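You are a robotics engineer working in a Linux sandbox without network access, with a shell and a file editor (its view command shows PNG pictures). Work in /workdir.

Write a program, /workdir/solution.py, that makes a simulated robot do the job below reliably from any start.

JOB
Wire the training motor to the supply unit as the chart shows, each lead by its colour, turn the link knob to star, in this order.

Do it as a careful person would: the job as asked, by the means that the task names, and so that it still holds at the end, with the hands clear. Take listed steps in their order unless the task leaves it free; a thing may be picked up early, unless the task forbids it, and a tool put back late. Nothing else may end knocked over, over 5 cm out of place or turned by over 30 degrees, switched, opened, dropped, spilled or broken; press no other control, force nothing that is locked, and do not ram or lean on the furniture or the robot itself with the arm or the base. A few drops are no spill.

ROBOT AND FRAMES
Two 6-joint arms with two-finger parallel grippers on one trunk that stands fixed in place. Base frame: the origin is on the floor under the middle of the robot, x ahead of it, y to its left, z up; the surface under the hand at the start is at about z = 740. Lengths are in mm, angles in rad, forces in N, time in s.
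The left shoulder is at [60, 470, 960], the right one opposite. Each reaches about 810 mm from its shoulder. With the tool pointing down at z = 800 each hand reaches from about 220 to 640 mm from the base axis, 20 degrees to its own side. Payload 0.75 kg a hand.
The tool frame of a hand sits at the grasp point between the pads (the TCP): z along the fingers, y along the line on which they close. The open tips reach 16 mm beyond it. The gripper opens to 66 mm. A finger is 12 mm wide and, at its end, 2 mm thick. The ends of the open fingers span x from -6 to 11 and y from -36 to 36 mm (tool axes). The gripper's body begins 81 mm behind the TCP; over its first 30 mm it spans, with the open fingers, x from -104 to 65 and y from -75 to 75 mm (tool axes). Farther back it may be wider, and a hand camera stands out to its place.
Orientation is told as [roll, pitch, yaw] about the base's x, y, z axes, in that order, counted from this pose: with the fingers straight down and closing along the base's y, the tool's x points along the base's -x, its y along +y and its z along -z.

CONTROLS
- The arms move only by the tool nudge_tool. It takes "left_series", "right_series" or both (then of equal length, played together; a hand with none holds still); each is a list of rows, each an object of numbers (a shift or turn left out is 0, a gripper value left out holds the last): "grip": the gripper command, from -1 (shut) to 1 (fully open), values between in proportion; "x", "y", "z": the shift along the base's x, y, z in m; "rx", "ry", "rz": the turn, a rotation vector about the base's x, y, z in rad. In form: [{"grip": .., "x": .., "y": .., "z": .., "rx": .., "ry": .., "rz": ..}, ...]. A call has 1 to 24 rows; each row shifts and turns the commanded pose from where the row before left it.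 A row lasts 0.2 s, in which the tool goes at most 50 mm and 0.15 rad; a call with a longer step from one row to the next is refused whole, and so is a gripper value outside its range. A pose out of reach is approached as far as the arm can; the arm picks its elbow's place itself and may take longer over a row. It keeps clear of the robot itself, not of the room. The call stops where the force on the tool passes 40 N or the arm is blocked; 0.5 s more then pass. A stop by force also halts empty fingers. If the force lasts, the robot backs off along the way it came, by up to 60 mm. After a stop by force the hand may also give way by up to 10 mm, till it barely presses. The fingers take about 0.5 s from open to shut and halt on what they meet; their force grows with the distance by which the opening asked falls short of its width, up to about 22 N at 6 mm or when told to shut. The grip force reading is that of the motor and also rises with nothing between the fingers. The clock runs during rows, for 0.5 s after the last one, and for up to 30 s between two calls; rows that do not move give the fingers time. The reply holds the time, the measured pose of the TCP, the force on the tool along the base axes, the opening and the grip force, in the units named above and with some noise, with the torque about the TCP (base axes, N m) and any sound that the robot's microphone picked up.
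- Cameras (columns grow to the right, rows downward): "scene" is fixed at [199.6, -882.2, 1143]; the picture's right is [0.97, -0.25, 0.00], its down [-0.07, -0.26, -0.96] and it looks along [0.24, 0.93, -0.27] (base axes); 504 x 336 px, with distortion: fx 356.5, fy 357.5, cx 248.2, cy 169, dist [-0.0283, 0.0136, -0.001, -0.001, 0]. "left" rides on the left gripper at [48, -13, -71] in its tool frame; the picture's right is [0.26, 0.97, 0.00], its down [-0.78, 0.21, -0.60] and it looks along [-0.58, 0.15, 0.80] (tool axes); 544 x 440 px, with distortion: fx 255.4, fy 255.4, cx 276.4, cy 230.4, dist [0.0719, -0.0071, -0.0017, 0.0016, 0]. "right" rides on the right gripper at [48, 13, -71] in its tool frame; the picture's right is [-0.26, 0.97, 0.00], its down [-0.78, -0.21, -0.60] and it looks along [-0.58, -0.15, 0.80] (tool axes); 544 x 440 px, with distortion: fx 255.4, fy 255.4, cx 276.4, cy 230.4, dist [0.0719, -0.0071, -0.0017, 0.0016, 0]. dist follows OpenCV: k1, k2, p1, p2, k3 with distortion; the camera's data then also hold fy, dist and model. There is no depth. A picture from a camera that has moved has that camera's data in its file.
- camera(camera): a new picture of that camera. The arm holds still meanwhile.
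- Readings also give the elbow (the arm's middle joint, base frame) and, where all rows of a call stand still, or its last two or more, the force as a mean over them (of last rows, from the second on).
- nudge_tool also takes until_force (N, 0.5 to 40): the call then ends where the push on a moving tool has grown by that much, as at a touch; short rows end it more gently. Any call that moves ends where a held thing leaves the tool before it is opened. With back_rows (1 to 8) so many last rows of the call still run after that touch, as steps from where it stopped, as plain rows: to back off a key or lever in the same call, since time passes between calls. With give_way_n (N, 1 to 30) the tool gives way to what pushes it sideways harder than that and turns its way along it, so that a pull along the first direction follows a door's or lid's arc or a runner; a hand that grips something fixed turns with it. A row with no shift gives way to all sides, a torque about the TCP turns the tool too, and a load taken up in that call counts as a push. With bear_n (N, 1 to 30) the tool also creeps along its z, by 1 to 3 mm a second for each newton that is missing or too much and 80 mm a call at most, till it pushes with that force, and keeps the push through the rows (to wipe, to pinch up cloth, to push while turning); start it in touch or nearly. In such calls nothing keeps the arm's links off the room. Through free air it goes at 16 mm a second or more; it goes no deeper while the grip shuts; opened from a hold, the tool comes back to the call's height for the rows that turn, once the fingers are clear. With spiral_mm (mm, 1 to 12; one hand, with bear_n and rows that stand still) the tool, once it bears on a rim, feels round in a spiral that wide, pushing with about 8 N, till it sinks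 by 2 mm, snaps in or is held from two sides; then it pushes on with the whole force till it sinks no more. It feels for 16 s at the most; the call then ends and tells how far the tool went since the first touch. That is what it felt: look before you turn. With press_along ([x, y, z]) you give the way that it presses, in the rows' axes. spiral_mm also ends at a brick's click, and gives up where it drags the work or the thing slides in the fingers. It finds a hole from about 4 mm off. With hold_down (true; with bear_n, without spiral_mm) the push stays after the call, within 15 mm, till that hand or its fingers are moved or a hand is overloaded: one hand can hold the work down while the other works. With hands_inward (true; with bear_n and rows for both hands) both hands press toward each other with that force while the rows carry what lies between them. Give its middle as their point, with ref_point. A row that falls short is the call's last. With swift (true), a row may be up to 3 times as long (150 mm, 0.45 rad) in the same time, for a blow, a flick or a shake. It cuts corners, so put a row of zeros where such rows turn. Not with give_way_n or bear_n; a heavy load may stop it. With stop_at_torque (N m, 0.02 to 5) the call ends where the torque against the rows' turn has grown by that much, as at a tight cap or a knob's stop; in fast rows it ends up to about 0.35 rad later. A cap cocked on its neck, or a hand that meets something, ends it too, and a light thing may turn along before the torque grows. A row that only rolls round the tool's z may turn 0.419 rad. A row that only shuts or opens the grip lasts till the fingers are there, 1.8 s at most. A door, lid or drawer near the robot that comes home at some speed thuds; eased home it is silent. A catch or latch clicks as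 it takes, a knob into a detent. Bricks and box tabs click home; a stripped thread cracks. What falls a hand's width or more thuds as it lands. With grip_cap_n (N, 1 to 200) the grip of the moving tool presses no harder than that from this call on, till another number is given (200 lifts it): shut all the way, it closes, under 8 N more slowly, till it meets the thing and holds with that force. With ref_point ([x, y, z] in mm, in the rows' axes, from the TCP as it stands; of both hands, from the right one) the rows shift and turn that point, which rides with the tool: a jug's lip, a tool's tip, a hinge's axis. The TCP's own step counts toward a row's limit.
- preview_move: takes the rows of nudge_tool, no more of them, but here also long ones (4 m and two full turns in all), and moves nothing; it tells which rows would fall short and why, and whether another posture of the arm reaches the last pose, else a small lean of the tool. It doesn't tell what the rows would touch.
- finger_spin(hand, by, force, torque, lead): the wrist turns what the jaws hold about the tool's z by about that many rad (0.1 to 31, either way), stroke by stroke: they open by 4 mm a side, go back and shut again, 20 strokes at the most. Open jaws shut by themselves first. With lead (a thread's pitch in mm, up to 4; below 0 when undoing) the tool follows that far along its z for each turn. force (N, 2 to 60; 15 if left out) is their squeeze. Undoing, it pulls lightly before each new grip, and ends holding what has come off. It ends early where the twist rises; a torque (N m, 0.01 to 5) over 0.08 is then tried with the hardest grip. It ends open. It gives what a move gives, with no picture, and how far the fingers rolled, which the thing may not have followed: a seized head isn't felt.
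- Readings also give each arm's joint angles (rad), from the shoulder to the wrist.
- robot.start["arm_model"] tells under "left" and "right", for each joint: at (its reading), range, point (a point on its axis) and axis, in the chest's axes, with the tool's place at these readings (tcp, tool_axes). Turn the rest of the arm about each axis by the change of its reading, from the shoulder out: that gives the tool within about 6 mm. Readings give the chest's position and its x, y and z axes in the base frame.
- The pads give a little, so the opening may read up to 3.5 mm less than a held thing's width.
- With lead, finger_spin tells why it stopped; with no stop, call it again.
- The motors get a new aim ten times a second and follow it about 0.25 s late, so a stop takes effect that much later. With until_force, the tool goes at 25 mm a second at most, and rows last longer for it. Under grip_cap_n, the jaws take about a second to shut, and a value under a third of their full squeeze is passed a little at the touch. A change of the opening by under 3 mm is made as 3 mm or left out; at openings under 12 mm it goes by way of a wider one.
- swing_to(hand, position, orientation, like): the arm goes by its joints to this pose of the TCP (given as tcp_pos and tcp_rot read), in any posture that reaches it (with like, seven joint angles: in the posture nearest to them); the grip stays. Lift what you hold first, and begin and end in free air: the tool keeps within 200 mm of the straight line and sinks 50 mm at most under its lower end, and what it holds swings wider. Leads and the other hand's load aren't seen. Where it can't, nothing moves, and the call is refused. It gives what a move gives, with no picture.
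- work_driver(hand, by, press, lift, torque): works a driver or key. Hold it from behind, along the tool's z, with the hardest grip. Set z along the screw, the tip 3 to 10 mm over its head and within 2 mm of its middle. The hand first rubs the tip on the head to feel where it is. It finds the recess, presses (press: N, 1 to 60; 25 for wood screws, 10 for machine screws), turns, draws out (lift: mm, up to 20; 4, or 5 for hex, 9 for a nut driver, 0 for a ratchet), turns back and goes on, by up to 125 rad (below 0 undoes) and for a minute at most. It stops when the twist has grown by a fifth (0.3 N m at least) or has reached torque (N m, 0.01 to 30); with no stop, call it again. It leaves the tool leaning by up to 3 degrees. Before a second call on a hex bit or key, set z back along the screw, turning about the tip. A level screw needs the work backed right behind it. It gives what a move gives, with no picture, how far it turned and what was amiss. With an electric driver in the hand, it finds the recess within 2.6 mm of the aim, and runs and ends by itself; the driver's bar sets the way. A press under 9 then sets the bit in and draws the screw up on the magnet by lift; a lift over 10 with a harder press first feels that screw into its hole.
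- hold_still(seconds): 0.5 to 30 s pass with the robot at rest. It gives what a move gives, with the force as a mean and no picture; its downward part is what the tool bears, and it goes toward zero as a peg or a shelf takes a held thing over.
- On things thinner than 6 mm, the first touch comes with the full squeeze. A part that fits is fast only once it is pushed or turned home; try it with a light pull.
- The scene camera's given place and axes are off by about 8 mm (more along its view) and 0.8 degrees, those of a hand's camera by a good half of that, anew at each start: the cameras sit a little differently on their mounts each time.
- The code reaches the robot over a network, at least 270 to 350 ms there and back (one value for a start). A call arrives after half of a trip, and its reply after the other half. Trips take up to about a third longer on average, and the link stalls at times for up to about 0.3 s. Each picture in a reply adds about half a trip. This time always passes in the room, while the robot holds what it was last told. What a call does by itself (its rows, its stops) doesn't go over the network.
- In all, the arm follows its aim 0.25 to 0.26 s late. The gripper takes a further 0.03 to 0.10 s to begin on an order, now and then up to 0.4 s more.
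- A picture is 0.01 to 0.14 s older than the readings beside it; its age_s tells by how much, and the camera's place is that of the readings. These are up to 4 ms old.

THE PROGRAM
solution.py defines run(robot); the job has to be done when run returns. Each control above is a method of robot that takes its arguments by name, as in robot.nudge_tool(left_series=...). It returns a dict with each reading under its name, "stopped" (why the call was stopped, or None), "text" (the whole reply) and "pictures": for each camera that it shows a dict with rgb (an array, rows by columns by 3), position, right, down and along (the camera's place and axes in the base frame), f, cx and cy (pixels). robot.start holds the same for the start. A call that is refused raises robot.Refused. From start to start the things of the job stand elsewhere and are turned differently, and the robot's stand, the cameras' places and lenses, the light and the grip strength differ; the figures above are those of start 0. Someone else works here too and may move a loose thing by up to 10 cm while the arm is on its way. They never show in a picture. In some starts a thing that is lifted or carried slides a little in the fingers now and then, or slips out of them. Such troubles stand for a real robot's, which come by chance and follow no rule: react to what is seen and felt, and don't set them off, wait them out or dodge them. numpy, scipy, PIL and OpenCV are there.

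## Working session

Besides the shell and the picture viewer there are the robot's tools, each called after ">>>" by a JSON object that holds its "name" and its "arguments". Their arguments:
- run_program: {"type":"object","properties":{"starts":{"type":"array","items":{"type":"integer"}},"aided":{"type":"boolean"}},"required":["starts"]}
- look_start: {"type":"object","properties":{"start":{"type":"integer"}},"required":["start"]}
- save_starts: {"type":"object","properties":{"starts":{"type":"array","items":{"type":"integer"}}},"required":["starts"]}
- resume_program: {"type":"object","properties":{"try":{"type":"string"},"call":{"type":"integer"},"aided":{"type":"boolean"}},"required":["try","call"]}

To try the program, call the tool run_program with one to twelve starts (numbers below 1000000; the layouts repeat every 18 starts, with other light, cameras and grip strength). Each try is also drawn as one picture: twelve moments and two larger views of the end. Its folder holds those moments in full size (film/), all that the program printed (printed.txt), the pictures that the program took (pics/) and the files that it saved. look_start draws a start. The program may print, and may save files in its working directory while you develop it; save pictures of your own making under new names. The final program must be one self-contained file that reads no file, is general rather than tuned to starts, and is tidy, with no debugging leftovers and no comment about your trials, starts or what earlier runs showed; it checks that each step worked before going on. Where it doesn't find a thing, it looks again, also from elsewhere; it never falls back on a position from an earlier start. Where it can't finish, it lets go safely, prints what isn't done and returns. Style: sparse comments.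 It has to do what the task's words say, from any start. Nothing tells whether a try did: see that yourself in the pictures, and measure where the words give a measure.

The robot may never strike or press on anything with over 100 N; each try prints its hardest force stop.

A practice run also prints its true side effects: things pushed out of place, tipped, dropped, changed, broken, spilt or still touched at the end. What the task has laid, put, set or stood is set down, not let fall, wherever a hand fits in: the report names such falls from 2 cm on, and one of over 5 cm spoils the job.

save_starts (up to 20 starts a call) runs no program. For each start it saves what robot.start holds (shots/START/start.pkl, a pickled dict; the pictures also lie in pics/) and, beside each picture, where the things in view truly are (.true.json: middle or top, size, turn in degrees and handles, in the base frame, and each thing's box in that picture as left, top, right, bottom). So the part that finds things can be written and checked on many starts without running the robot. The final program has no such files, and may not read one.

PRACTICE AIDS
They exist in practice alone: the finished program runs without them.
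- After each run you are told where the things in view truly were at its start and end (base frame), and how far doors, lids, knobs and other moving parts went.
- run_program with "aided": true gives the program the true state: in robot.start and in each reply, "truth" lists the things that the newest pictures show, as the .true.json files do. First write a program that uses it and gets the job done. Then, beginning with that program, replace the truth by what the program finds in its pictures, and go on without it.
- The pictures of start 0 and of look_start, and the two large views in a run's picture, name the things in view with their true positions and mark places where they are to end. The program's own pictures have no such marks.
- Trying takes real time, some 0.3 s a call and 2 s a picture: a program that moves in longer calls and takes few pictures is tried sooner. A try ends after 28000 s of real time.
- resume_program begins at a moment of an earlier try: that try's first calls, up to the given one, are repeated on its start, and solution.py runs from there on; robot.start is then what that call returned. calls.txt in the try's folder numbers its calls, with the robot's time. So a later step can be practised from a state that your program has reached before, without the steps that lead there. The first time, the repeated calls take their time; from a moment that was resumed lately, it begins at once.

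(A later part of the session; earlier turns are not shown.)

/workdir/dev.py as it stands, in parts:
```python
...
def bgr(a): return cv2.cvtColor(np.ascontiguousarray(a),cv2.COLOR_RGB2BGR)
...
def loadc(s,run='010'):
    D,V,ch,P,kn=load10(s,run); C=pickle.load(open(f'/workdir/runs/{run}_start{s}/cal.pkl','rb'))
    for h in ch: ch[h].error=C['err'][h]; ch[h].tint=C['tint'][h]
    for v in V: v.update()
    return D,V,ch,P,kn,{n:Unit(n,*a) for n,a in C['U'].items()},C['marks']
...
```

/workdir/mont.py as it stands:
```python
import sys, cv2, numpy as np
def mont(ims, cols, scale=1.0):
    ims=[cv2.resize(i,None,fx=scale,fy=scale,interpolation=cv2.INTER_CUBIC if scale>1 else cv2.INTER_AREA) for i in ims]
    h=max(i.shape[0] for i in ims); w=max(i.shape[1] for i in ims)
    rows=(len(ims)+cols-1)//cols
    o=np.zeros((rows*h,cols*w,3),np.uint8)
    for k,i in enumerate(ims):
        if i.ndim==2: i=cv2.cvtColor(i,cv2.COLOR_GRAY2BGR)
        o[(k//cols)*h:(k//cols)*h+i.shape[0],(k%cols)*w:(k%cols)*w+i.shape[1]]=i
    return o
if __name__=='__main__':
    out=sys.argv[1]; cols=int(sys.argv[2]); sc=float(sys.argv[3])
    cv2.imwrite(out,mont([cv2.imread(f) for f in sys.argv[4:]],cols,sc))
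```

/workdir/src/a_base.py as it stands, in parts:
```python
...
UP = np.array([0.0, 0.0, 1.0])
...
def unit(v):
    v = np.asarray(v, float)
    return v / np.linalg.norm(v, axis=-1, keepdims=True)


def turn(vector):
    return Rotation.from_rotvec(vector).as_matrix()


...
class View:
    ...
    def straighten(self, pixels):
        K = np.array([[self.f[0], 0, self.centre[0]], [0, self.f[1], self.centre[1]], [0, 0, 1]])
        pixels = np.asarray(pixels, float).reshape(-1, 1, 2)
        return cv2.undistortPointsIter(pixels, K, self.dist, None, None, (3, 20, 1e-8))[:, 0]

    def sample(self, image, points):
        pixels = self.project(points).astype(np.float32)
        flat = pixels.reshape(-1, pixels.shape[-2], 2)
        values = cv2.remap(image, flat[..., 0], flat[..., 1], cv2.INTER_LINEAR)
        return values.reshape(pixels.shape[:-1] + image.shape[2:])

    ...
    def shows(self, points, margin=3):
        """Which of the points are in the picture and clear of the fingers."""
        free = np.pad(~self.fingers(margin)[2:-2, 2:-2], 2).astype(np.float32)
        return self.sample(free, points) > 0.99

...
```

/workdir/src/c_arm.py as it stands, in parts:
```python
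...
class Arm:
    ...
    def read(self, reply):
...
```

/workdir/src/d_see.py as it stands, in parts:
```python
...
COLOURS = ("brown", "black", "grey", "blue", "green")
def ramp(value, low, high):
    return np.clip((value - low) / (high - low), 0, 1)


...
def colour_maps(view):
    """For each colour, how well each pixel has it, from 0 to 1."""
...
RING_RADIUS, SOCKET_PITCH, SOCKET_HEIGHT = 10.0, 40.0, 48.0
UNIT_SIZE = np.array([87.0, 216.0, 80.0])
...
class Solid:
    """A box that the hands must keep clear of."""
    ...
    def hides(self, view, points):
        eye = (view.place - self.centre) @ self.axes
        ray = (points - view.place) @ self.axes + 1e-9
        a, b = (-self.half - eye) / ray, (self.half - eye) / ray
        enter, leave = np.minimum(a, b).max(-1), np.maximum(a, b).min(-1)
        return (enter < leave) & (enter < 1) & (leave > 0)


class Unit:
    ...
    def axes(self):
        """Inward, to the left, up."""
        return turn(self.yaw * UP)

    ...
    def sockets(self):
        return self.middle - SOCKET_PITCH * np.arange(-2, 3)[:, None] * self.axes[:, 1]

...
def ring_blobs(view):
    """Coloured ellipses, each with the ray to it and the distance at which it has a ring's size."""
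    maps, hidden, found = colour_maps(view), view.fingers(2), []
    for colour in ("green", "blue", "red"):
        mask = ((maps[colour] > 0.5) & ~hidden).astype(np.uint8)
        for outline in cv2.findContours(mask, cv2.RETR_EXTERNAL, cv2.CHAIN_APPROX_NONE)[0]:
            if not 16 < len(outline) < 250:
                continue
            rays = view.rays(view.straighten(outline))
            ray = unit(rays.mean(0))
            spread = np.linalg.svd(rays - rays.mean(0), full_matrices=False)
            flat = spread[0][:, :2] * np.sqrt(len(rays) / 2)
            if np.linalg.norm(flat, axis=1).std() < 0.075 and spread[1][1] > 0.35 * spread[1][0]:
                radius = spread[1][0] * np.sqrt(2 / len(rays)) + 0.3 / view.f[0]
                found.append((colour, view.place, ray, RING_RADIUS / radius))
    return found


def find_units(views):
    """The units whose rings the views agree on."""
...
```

View /workdir/v/a.png

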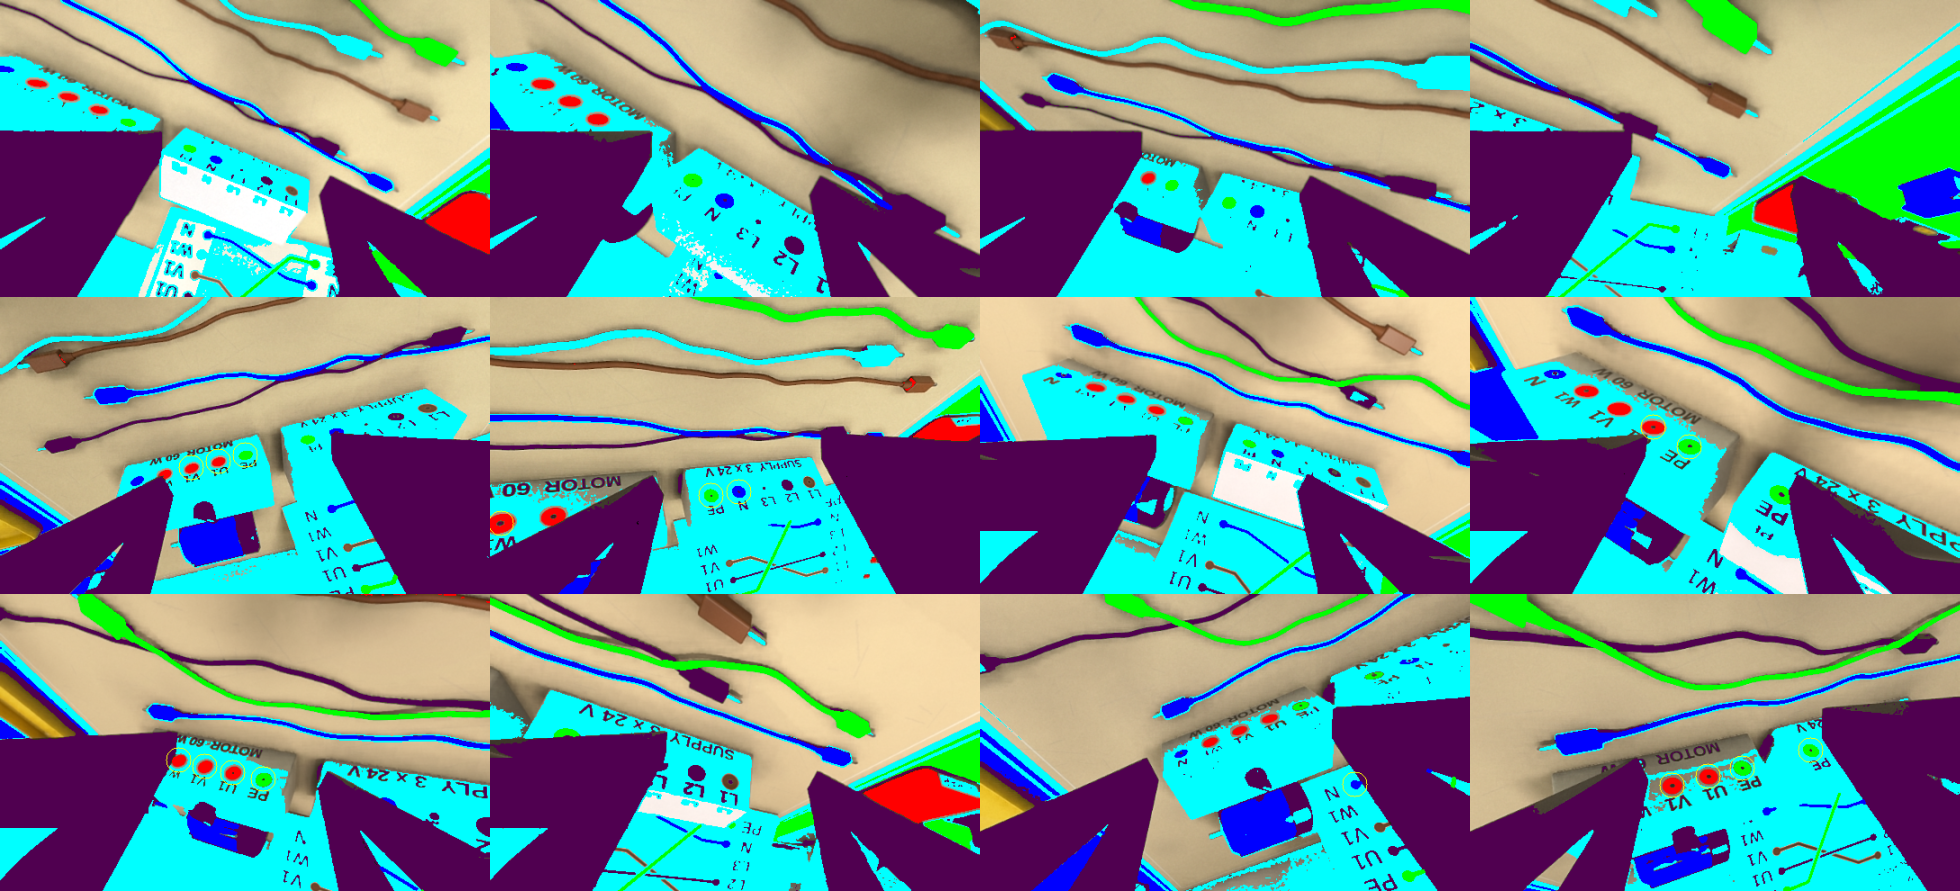

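```bash
cd /workdir; python - <<'E'
s=open('/workdir/src/d_see.py').read()
a=s.index("            rays = view.rays(view.straighten(outline))"); b=s.index("    return found\n\n\ndef find_units")
s=s[:a]+'''            filled = cv2.drawContours(np.zeros_like(mask), [outline], 0, 1, cv2.FILLED)
            rays = view.rays(view.straighten(cv2.findNonZero(filled)))
            flat, spread, _ = np.linalg.svd((rays - rays.mean(0)) / np.sqrt(len(rays)), full_matrices=False)
            within = np.linalg.norm(flat[:, :2], axis=1) * np.sqrt(len(rays)) < 2.05
            if within.mean() > 0.97 and spread[1] > 0.3 * spread[0]:
                found.append((colour, view.place, unit(rays.mean(0)), RING_RADIUS / (2 * spread[0])))
'''+s[b:]
s+='''

# The chart stands behind the supply unit. Its rows of dots run in the order of the sockets.

def chart_plane(supply, marks):
    """A point on the chart, and its axes to the right and upward."""
    local = (marks - supply.middle) @ supply.axes
    local = local[(local[:, 0] > UNIT_SIZE[0] + 10) & (local[:, 0] < 400) & (np.abs(local[:, 1]) < 160) & (local[:, 2] > 35)]
    if len(local) < 12:
        return None
    terms, chance = np.c_[np.ones(len(local)), local[:, 1:]], np.random.default_rng(0)
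    picks = [chance.choice(len(local), 3, replace=False) for _ in range(200)]
    fits = [np.abs(terms @ np.linalg.lstsq(terms[k], local[k, 0], rcond=None)[0] - local[:, 0]) < 2 for k in picks]
    agree = max(fits, key=np.sum)
    depth, skewed, lean = np.linalg.lstsq(terms[agree], local[agree, 0], rcond=None)[0]
    right = supply.axes @ unit([-skewed, -1, 0])
    upward = supply.axes @ [lean, 0, 1]
    return supply.middle + supply.axes @ [depth + 90 * lean, 0, 90], right, unit(upward - right * (upward @ right))


def chart_picture(plane, units, views):
    """The chart seen square on, a pixel to a millimetre, with its paper made white."""
    centre, right, upward = plane
    points = centre + np.arange(-220, 220)[None, :, None] * right - np.arange(-170, 150)[:, None, None] * upward
    total, count = np.zeros(points.shape), np.zeros(points.shape[:2])
    for view in views:
        toward = centre - view.place
        shown = view.shows(points, 6) & ~np.any([u.solid(4).hides(view, points) for u in units.values()], axis=0)
        if shown.mean() < 0.15 or unit(toward) @ np.cross(upward, right) < 0.5 or np.linalg.norm(toward) > 520:
            continue
        picture = view.sample(view.rgb, points).astype(np.float32) + 1
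        paper = np.dstack([ndimage.grey_closing(c * shown, 21) for c in picture.transpose(2, 0, 1)])
        weight = shown * ramp(-paper.min(2), -262, -245)
        total += weight[..., None] * picture / np.maximum(paper, 1)
        count += weight
    return ((total + 1e-3) / (count[..., None] + 1e-3)).astype(np.float32)


def ink_colour(ink):
    red, green, blue = np.log(ink + 0.02)
    if blue - red > 0.35 and blue > green + 0.15:
        return "blue"
    if green - red > 0.25:
        return "green"
    if red - blue > 0.3:
        return "brown"
    return "black" if green < -0.75 else "grey"


def read_chart(picture):
    """For each colour, the numbers of its sockets on the supply and the motor; None where it isn't legible."""
    ink = 1 - picture.min(2)
    solid = cv2.morphologyEx(ink, cv2.MORPH_OPEN, cv2.getStructuringElement(cv2.MORPH_ELLIPSE, (9, 9)))
    spots = cv2.GaussianBlur(solid, (0, 0), 2.5) - cv2.GaussianBlur(solid, (0, 0), 7)
    dots = np.argwhere((spots == ndimage.maximum_filter(spots, 15)) & (spots > 0.04))
    columns = []
    for top, bottom in itertools.combinations(dots, 2):
        height, slant = bottom - top
        if 70 < height < 220 and abs(slant) < 0.06 * height:
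            apart = np.linalg.norm(np.linspace(top, bottom, 5)[:, None] - dots, axis=2)
            column = dots[apart.argmin(1)]
            colours = [ink_colour(picture[r - 2:r + 3, c - 2:c + 3].mean((0, 1))) for r, c in column]
            if apart.min(1).max() < 3.5 and set(colours) == set(COLOURS):
                columns.append((top[1], colours))
    if len(columns) != 2:
        return None
    (_, supply), (_, motor) = sorted(columns)
    return {colour: {"supply": supply.index(colour), "motor": motor.index(colour)} for colour in COLOURS}
'''
open('/workdir/src/d_see.py','w').write(s)
E
export OMP_NUM_THREADS=1; python t16.py 3 > v/o1.txt 2>&1 & python t16.py 5 > v/o2.txt 2>&1; wait; cat v/o1.txt v/o2.txt
cat > t20.py <<'E'
exec(open('dev.py').read())
ims=[]
for s in range(9):
    D,V,ch,P,kn,U,M=loadc(s); t=time.time()
    pl=chart_plane(U['supply'],M); pic=chart_picture(pl,U,[v for v in V if v.tag in('survey',)])
    r=read_chart(pic); print(s,r and [tuple(x.values()) for x in r.values()],round(time.time()-t,1))
    ims.append(bgr(np.clip(pic*255,0,255).astype(np.uint8)))
cv2.imwrite('v/a.png',mont(ims,5,.9))
E
python t20.py
```

```text
3 [('supply', array([10.39, -2.97, -1.35]), np.float64(-1.14)), ('motor', array([ 7.41, -3.35,  1.41]), np.float64(-0.75))]
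    [16, 37] [2, 2, 4, 4, 4, 4, 5, 9, 10, 9] [('supply', array([ 8.69, -3.13, -0.21]), np.float64(0.15)), ('motor', array([ 7.94, -3.44,  0.55]), np.float64(-0.06))]
    [16, 38] [3, 2, 4, 4, 4, 4, 5, 10, 10, 9] [('supply', array([ 8.22, -3.86,  0.36]), np.float64(0.0)), ('motor', array([ 7.59, -3.71,  0.97]), np.float64(-0.08))]
    tips [array([ 0.4, -0.2, -0.7, -0.3]), array([-0.9,  0.5, -0.8,  0.4])] t 5.0 0.7 13.1
5 [('supply', array([ 9.52, -1.45,  1.05]), np.float64(-0.38)), ('motor', array([ 8.2 , -1.54,  0.5 ]), np.float64(-0.26))]
    [45, 40] [7, 11, 11, 7, 9, 9, 9, 10, 8, 4] [('supply', array([ 9.52, -1.74,  0.55]), np.float64(-0.31)), ('motor', array([ 8.  , -1.53,  0.53]), np.float64(-0.46))]
    [46, 40] [7, 11, 11, 7, 10, 9, 9, 10, 8, 4] [('supply', array([ 9.14, -2.12,  0.73]), np.float64(-0.36)), ('motor', array([ 7.36, -1.81,  0.85]), np.float64(-0.47))]
    tips [array([ 0.2, -0.1, -1.4, -0.2]), array([-0.3,  0.3, -0.1,  0.3])] t 4.4 0.7 12.2
0 [(0, 2), (1, 1), (2, 3), (3, 4), (4, 0)] 1.2
1 [(0, 2), (1, 1), (2, 3), (3, 4), (4, 0)] 1.3
2 [(0, 2), (1, 1), (2, 3), (3, 4), (4, 0)] 0.9
3 None 0.9
4 None 1.0
5 None 1.0
6 [(0, 2), (1, 1), (2, 3), (3, 4), (4, 0)] 1.0
7 None 0.9
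8 [(0, 2), (1, 1), (2, 3), (3, 4), (4, 0)] 1.0/workdir/src/d_see.py:262: RuntimeWarning: Mean of empty slice.
  colours = [ink_colour(picture[r - 2:r + 3, c - 2:c + 3].mean((0, 1))) for r, c in column]
numpy/_core/_methods.py:136: RuntimeWarning: invalid value encountered in divide
  ret = um.true_divide(
```

View /workdir/v/a.png

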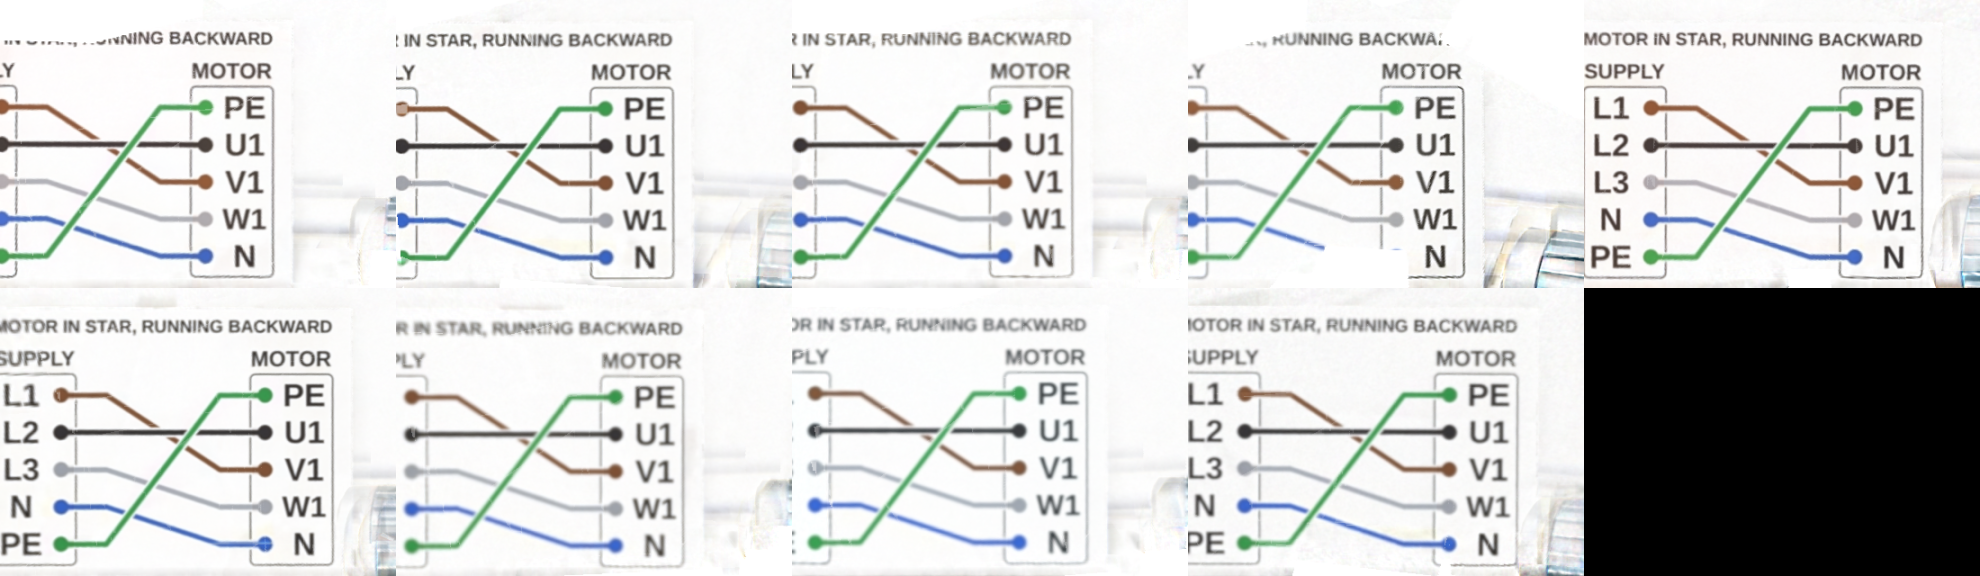

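```bash
cd /workdir; python - <<'E'
s=open('/workdir/src/d_see.py').read()
s=s.replace("np.arange(-220, 220)[None, :, None]","np.arange(-360, 260)[None, :, None]").replace("shown.mean() < 0.15","shown.mean() < 0.1")
s=s.replace("(np.abs(local[:, 1]) < 160) &","(np.abs(local[:, 1] - 30) < 160) &")
s=s.replace("ndimage.grey_closing(c * shown, 21) for c","ndimage.maximum_filter(ndimage.uniform_filter(c * shown, 5), 45) for c")
s=s.replace("cv2.MORPH_ELLIPSE, (9, 9))","cv2.MORPH_ELLIPSE, (11, 11))").replace("cv2.GaussianBlur(solid, (0, 0), 2.5) - cv2.GaussianBlur(solid, (0, 0), 7)","cv2.GaussianBlur(solid, (0, 0), 4) - cv2.GaussianBlur(solid, (0, 0), 10)")
s=s.replace('''    dots = np.argwhere((spots == ndimage.maximum_filter(spots, 15)) & (spots > 0.04))
''','''    dots = np.argwhere((spots == ndimage.maximum_filter(spots, 25)) & (spots > 0.04))
''').replace("picture[r - 2:r + 3, c - 2:c + 3].mean((0, 1))) for r, c in column]","smooth[r, c]) for r, c in column]").replace("    columns = []\n    for top","    columns, smooth = [], cv2.GaussianBlur(picture, (0, 0), 2)\n    for top")
open('/workdir/src/d_see.py','w').write(s)
E
cat > src/e_plug.py <<'E'


# Plugs. A plug's own axes: along its pin, to the left, up; its place is the middle of its body.

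HALF_BODY, HALF_WIDTH, PIN_TIP, TAIL_END = 16.0, 6.5, 32.0, 28.0
BODY = np.array(list(itertools.product((-HALF_BODY, HALF_BODY), (-HALF_WIDTH, HALF_WIDTH), (-HALF_WIDTH, HALF_WIDTH))))


def round_part(*sections):
    angles = np.arange(12) * np.pi / 6
    return np.array([[x, r * np.cos(a), r * np.sin(a)] for x, r in sections for a in angles])


TAIL = round_part((-HALF_BODY, 4.5), (-TAIL_END, 3.0))
CORD = round_part((-TAIL_END, 2.5), (-TAIL_END - 10, 4.0))
PIN = round_part((HALF_BODY, 2.0), (PIN_TIP - 1.4, 2.0), (PIN_TIP, 0.9))


class Plug:
    def __init__(self, colour, place, axes, score=0.0):
        self.colour, self.place, self.axes, self.score = colour, np.array(place, float), axes, score

    def at(self, local):
        return self.place + np.asarray(local, float) @ self.axes.T

    def moved(self, change):
        """Shifted and turned in its own axes."""
        return Plug(self.colour, self.at(change[:3]), self.axes @ turn(change[3:]), self.score)

    def solid(self):
        return Solid(self.at([-2, 0, 0]), self.axes, [2 * HALF_BODY + 12, 2 * HALF_WIDTH, 2 * HALF_WIDTH])


class BenchMap:
    """The colours on a patch of the bench, seen from above."""
    CELL = 1.25

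    def __init__(self, views, solids, low, high, height):
        self.low, self.height = np.array(low, float), height
        x, y = np.meshgrid(*(np.arange(a, b, self.CELL) for a, b in zip(low, high)), indexing="ij")
        points = np.dstack([x, y, np.full_like(x, height)])
        names = COLOURS + ("mat",)
        total, weight = np.zeros(x.shape + (len(names),), np.float32), np.zeros(x.shape, np.float32)
        for view in views:
            toward = view.place - points
            distance = np.linalg.norm(toward, axis=2)
            steep = toward[..., 2] / distance
            shown = view.shows(points) & (steep > 0.5) & (distance < 520)
            for solid in solids:
                shown[shown] = ~solid.hides(view, points[shown])
            if shown.any():
                maps, worth = colour_maps(view), (shown * steep ** 4 * (300 / distance) ** 2).astype(np.float32)
                total += worth[..., None] * np.dstack([view.sample(maps[c], points) for c in names])
                weight += worth
        self.known = (weight > 0).astype(np.float32)
        self.maps = dict(zip(names, (total / np.maximum(weight, 1e-6)[..., None]).transpose(2, 0, 1)))

    def value(self, image, points):
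        cells = (np.asarray(points)[..., :2] - self.low) / self.CELL
        return ndimage.map_coordinates(image, np.moveaxis(cells, -1, 0), order=1)

    def plugs(self, colour):
        """Whatever looks like a plug of this colour, the best first."""
        own = self.maps[colour]
        core = cv2.GaussianBlur(own, (0, 0), 3.5 / self.CELL)
        around = cv2.blur(self.maps["mat"], (45, 45)) / np.maximum(cv2.blur(self.known, (45, 45)), 0.05)
        peaks = np.argwhere((core == ndimage.maximum_filter(core, 9)) & (core > 0.55) & (around > 0.3))
        parts = [np.array(list(itertools.product(x, y)), float) for x, y in (
            (np.linspace(-14, 14, 8), (-4.5, -1.5, 1.5, 4.5)), (np.linspace(-14, 14, 8), (-12, 12)),
            (np.linspace(-38, -20, 6), (0,)), ((-30, -26, -22, 22, 26, 30), (-7.5, 7.5)), ((40, 43, 46), (-3, 0, 3)),
            ((24, 28), (0,)))]
        weights = (1, -0.6, 0.35, -0.4, -0.3, 0 if colour == "grey" else -0.15)
        yaws = np.arange(72) * np.pi / 36
        frames = turn(yaws[:, None] * UP)
        shifts = np.array(list(itertools.product(np.arange(-8, 8.1, 2), (-1.5, 0, 1.5))))
        found = []
        for peak in sorted(peaks, key=lambda k: -core[tuple(k)])[:25]:
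            centre = self.low + peak * self.CELL
            score = sum(w * self.value(own, centre + np.einsum("aij,spj->aspi", frames[:, :2, :2], shifts[:, None] + part)).mean(2)
                        for w, part in zip(weights, parts))
            a, s = np.unravel_index(score.argmax(), score.shape)
            found.append(Plug(colour, np.r_[centre + frames[a, :2, :2] @ shifts[s], self.height - 1], frames[a], score.max()))
        best = []
        for plug in sorted(found, key=lambda p: -p.score):
            if plug.score > 0.45 and all(np.linalg.norm(plug.place - p.place) > 22 for p in best):
                best.append(plug)
        return best
E
cat > t21.py <<'E'
exec(open('dev.py').read())
ims=[]
CC=dict(brown=(30,80,160),black=(0,0,0),grey=(150,150,150),blue=(255,60,0),green=(0,180,0),mat=(200,240,255))
def draw_map(m):
    im=sum(m.maps[c][...,None]*np.array(CC[c]) for c in CC)/np.maximum(sum(m.maps.values()),1e-3)[...,None]+(1-m.known[...,None])*[255,200,255]
    return np.ascontiguousarray(np.clip(im,0,255).astype(np.uint8))
for s in range(9):
    D,V,ch,P,kn,U,M=loadc(s); t=time.time(); S=[v for v in V if v.tag in('survey',)]
    pic=chart_picture(chart_plane(U['supply'],M),U,S); r=read_chart(pic); print(s,r and [tuple(x.values()) for x in r.values()],end=' ')
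    t=time.time(); m=BenchMap(S,[u.solid(5) for u in U.values()],(190,-540),(640,540),U['motor'].middle[2]-48+7.5); im=draw_map(m); t1=time.time()
    out=''
    for c in COLOURS:
        for p in m.plugs(c):
            d=[(np.linalg.norm((q-8*e-p.place)[:2]),e@p.axes[:,0]) for n,q,e in P if n==c]; d=min(d)
            ok=d[0]<16 and d[1]>.9
            out+=f"{c[:3]}{p.score:.2f}{'' if ok else '!%d,%.1f'%d} "
            a,b=(tuple(((p.at([x,0,0])[:2]-m.low)/m.CELL)[::-1].astype(int)) for x in(0,45)); cv2.arrowedLine(im,a,b,(0,0,255) if ok else (255,0,255),1)
    print(out,round(t1-t,1),round(time.time()-t1,1)); ims.append(im[::-1,::-1])
cv2.imwrite('v/a.png',mont(ims,3,.75))
E
python t21.py
```

```text
0 [(0, 2), (1, 1), (2, 3), (3, 4), (4, 0)] bro1.32 bro1.32 bro1.00!273,-1.0 bro0.82!315,1.0 bla1.22 bla1.13 bla0.72!231,-0.1 bla0.59!193,-0.1 bla0.58!200,-0.1 bla0.47!312,0.9 bla0.47!291,0.8 gre1.27 gre1.22 gre1.02!373,0.0 gre1.02!346,0.0 gre0.97!325,0.0 gre0.95!352,0.0 gre0.83!242,1.0 gre0.74!329,-0.1 gre0.73!219,1.0 gre0.73!176,0.0 gre0.72!278,-0.1 gre0.71!300,-0.2 gre0.70!216,-0.2 gre0.70!237,-0.2 gre0.69!263,-0.2 gre0.65!120,-1.0 gre0.63!104,-0.2 gre0.60!179,0.0 gre0.51!178,1.0 gre0.51!157,1.0 blu1.33 blu1.29 blu0.71!278,-0.1 blu0.52!343,-0.0 blu0.45!205,0.3 gre1.32 gre1.29 gre0.66!306,-1.0 gre0.51!330,-1.0 gre0.50!406,1.0  3.7 1.4
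1 [(0, 2), (1, 1), (2, 3), (3, 4), (4, 0)] bro1.32 bro1.31 bro0.63!300,-1.0 bla1.21 bla1.16 bla0.78!146,-0.1 bla0.77!83,0.0 bla0.70!328,-1.0 bla0.70!82,-0.1 bla0.63!94,-0.1 bla0.60!119,-0.1 gre1.29 gre1.23 gre1.06!332,0.1 gre0.89!335,1.0 gre0.82!311,0.1 gre0.79!241,-0.0 gre0.78!250,-0.1 gre0.77!292,-0.0 gre0.75!231,-0.0 gre0.73!229,-0.1 gre0.73!226,-0.2 gre0.72!235,-0.1 gre0.68!243,-0.0 gre0.66!141,-0.3 gre0.61!192,-1.0 gre0.59!161,-0.9 gre0.59!129,1.0 gre0.59!137,-0.9 gre0.54!128,-0.9 gre0.52!134,-0.9 gre0.52!142,-0.9 blu1.31 blu1.30 blu0.60!304,0.2 blu0.47!242,0.3 blu0.46!250,-0.2 blu0.45!206,-0.1 gre1.27 gre1.26 gre0.83!143,1.0 gre0.75!61,-1.0 gre0.49!267,0.9  3.7 1.0
2 [(0, 2), (1, 1), (2, 3), (3, 4), (4, 0)] bro1.30 bro1.29 bro1.01!358,1.0 bro0.91!300,-1.0 bla1.18 bla0.99 bla0.79!153,-0.0 bla0.77!95,0.0 bla0.73!91,-0.1 bla0.67!245,0.9 bla0.63!104,-0.0 bla0.45!364,1.0 gre1.27 gre1.25 gre1.05!357,0.0 gre0.97!320,0.0 gre0.88!316,1.0 gre0.82!336,-0.1 gre0.77!306,-0.2 gre0.75!228,-0.1 gre0.74!279,-0.1 gre0.74!244,-0.2 gre0.72!200,-0.1 gre0.66!195,-1.0 gre0.58!114,-1.0 gre0.54!252,1.0 gre0.54!219,-1.0 gre0.47!160,-1.0 blu1.33 blu1.29 blu0.67!191,-1.0 blu0.64!294,0.1 blu0.55!250,0.3 gre1.33 gre1.28 gre0.61!164,-1.0 gre0.49!278,-0.2 gre0.46!224,0.1  3.4 1.4
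3 None bro1.34 bro1.34 bro0.87!352,1.0 bro0.60!368,0.3 bla1.28 bla1.24 bla0.78!152,-0.0 bla0.74!196,-0.1 bla0.66!327,-0.8 bla0.63!163,-0.1 gre1.33 gre1.31 gre1.01!225,0.1 gre0.95!299,-0.1 gre0.88!209,1.0 gre0.84!198,-0.1 gre0.83!126,-0.1 gre0.81!195,-0.0 gre0.76!101,0.0 gre0.71!145,-0.1 gre0.71!254,-0.1 gre0.70!122,0.9 gre0.61!180,1.0 gre0.59!225,-1.0 gre0.57!171,-1.0 gre0.50!172,0.9 blu1.33 blu1.27 blu0.75!236,-1.0 blu0.63!266,0.2 blu0.60!312,-0.0 blu0.59!288,-0.1 blu0.46!244,-0.3 blu0.46!245,0.1 blu0.45!277,0.2 gre1.35 gre1.06 gre0.78!23,-1.0 gre0.69!402,1.0 gre0.65!255,-0.7 gre0.57!365,-1.0 gre0.56!147,-1.0 gre0.48!349,0.4 gre0.47!308,0.6  3.4 1.3
4 [(0, 2), (1, 1), (2, 3), (3, 4), (4, 0)] bro1.31 bro1.29 bro0.82!179,-1.0 bro0.80!145,0.9 bro0.59!121,0.0 bro0.47!132,0.1 bro0.46!369,-0.1 bla1.08 bla0.97!207,0.1 bla0.96 bla0.90!300,0.2 bla0.80!233,-0.2 bla0.77!314,1.0 bla0.67!268,0.9 bla0.62!221,-0.2 bla0.62!204,-0.3 gre1.28 gre1.25 gre0.99!441,0.0 gre0.96!89,-0.1 gre0.88!212,0.1 gre0.81!73,-0.1 gre0.77!381,-0.1 gre0.75!315,0.0 gre0.69!67,-0.3 gre0.69!336,-0.0 gre0.68!102,-0.3 gre0.68!159,-0.1 gre0.67!253,-0.3 gre0.65!181,-0.3 gre0.62!325,1.0 blu1.34 blu1.30 blu0.54!327,0.5 gre1.34 gre1.32 gre0.63!531,1.0 gre0.49!399,0.1  3.4 1.1
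5 [(0, 2), (1, 1), (2, 3), (3, 4), (4, 0)] bro1.33 bro1.32 bro1.00!259,0.2 bro0.92!356,0.1 bro0.83!313,-1.0 bro0.77!273,-0.4 bro0.74!304,-0.1 bla1.18 bla0.92 bla0.76!298,1.0 bla0.72!338,1.0 bla0.61!167,-0.2 bla0.50!227,0.9 gre1.17 gre1.13 gre1.12!388,0.0 gre0.93!247,1.0 gre0.91!421,0.0 gre0.86!450,0.0 gre0.83!313,-0.2 gre0.81!63,-0.1 gre0.76!220,-0.2 gre0.74!380,-0.1 gre0.74!272,-0.2 gre0.71!230,-0.2 gre0.71!211,-0.2 gre0.69!284,-0.2 gre0.67!258,-0.2 gre0.65!23,-1.0 gre0.62!196,1.0 gre0.56!164,-1.0 blu1.33 blu1.30 blu0.67!279,-0.1 blu0.55!254,0.1 blu0.53!264,-0.1 blu0.47!235,0.3 gre1.33 gre1.33 gre0.77!169,-0.9 gre0.71!48,-1.0  3.5 1.3
6 [(0, 2), (1, 1), (2, 3), (3, 4), (4, 0)] bro1.33 bro1.28 bro1.06!327,1.0 bro0.89!287,-1.0 bro0.85!310,-0.9 bla1.26 bla1.06 bla0.85!162,0.0 bla0.83!163,-0.0 bla0.77!150,-0.2 bla0.68!147,0.0 gre1.30 gre1.08!277,-0.1 gre1.00!347,0.1 gre0.82 gre0.74!316,0.0 gre0.74!53,0.1 gre0.73!113,-0.1 gre0.73!174,-0.1 gre0.72!71,-0.0 gre0.72!286,-0.1 gre0.72!269,-0.2 gre0.67!38,-0.2 gre0.65!86,-1.0 gre0.65!90,-1.0 gre0.64!233,-1.0 gre0.63!177,1.0 gre0.62!210,1.0 gre0.59!181,1.0 gre0.59!317,-1.0 blu1.29 blu1.26 blu0.65!330,-0.0 blu0.54!396,-0.1 blu0.50!269,0.2 blu0.45!379,0.3 gre1.33 gre1.33  3.6 1.2
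7 [(0, 2), (1, 1), (2, 3), (3, 4), (4, 0)] bro1.29 bro1.24 bro0.86!171,-1.0 bro0.85!217,1.0 bro0.82!190,-1.0 bla1.21 bla1.16 bla0.76!244,-0.3 bla0.70!163,0.2 bla0.67!173,0.1 bla0.64!192,0.1 bla0.61!213,-0.3 bla0.50!294,0.9 gre1.31 gre1.20 gre1.03!338,-0.0 gre0.98!360,-0.0 gre0.85!262,-0.1 gre0.85!237,1.0 gre0.84!306,1.0 gre0.83!308,-0.0 gre0.71!98,0.0 gre0.68!306,-0.2 gre0.66!114,-1.0 gre0.61!182,0.1 gre0.54!141,1.0 gre0.51!181,1.0 gre0.48!240,-1.0 blu1.31 blu1.27 blu0.75!343,-0.1 blu0.56!358,0.2 blu0.46!249,0.0 gre1.32 gre1.28 gre0.66!371,1.0 gre0.63!215,-0.1 gre0.62!107,-1.0  3.7 1.5
8 [(0, 2), (1, 1), (2, 3), (3, 4), (4, 0)] bro1.32 bro1.31 bro0.58!309,-1.0 bla1.23 bla1.03 bla0.84!300,1.0 bla0.82!206,0.1 bla0.80!241,-0.0 bla0.68!225,-0.1 bla0.64!208,-0.1 gre1.33 gre1.26 gre0.78!70,-0.1 gre0.78!228,-0.1 gre0.76!86,-0.1 gre0.74!60,-0.0 gre0.73!66,0.1 gre0.72!327,-0.2 gre0.70!301,-0.2 gre0.68!277,-0.1 gre0.63!113,-1.0 gre0.63!110,-1.0 gre0.62!91,-1.0 gre0.62!185,-0.9 gre0.60!226,-0.9 gre0.60!96,-1.0 gre0.58!144,1.0 gre0.55!230,1.0 blu1.29 blu1.29 blu0.54!272,0.0 blu0.51!253,-0.1 blu0.48!237,0.3 gre1.33 gre1.27  3.7 1.1
```

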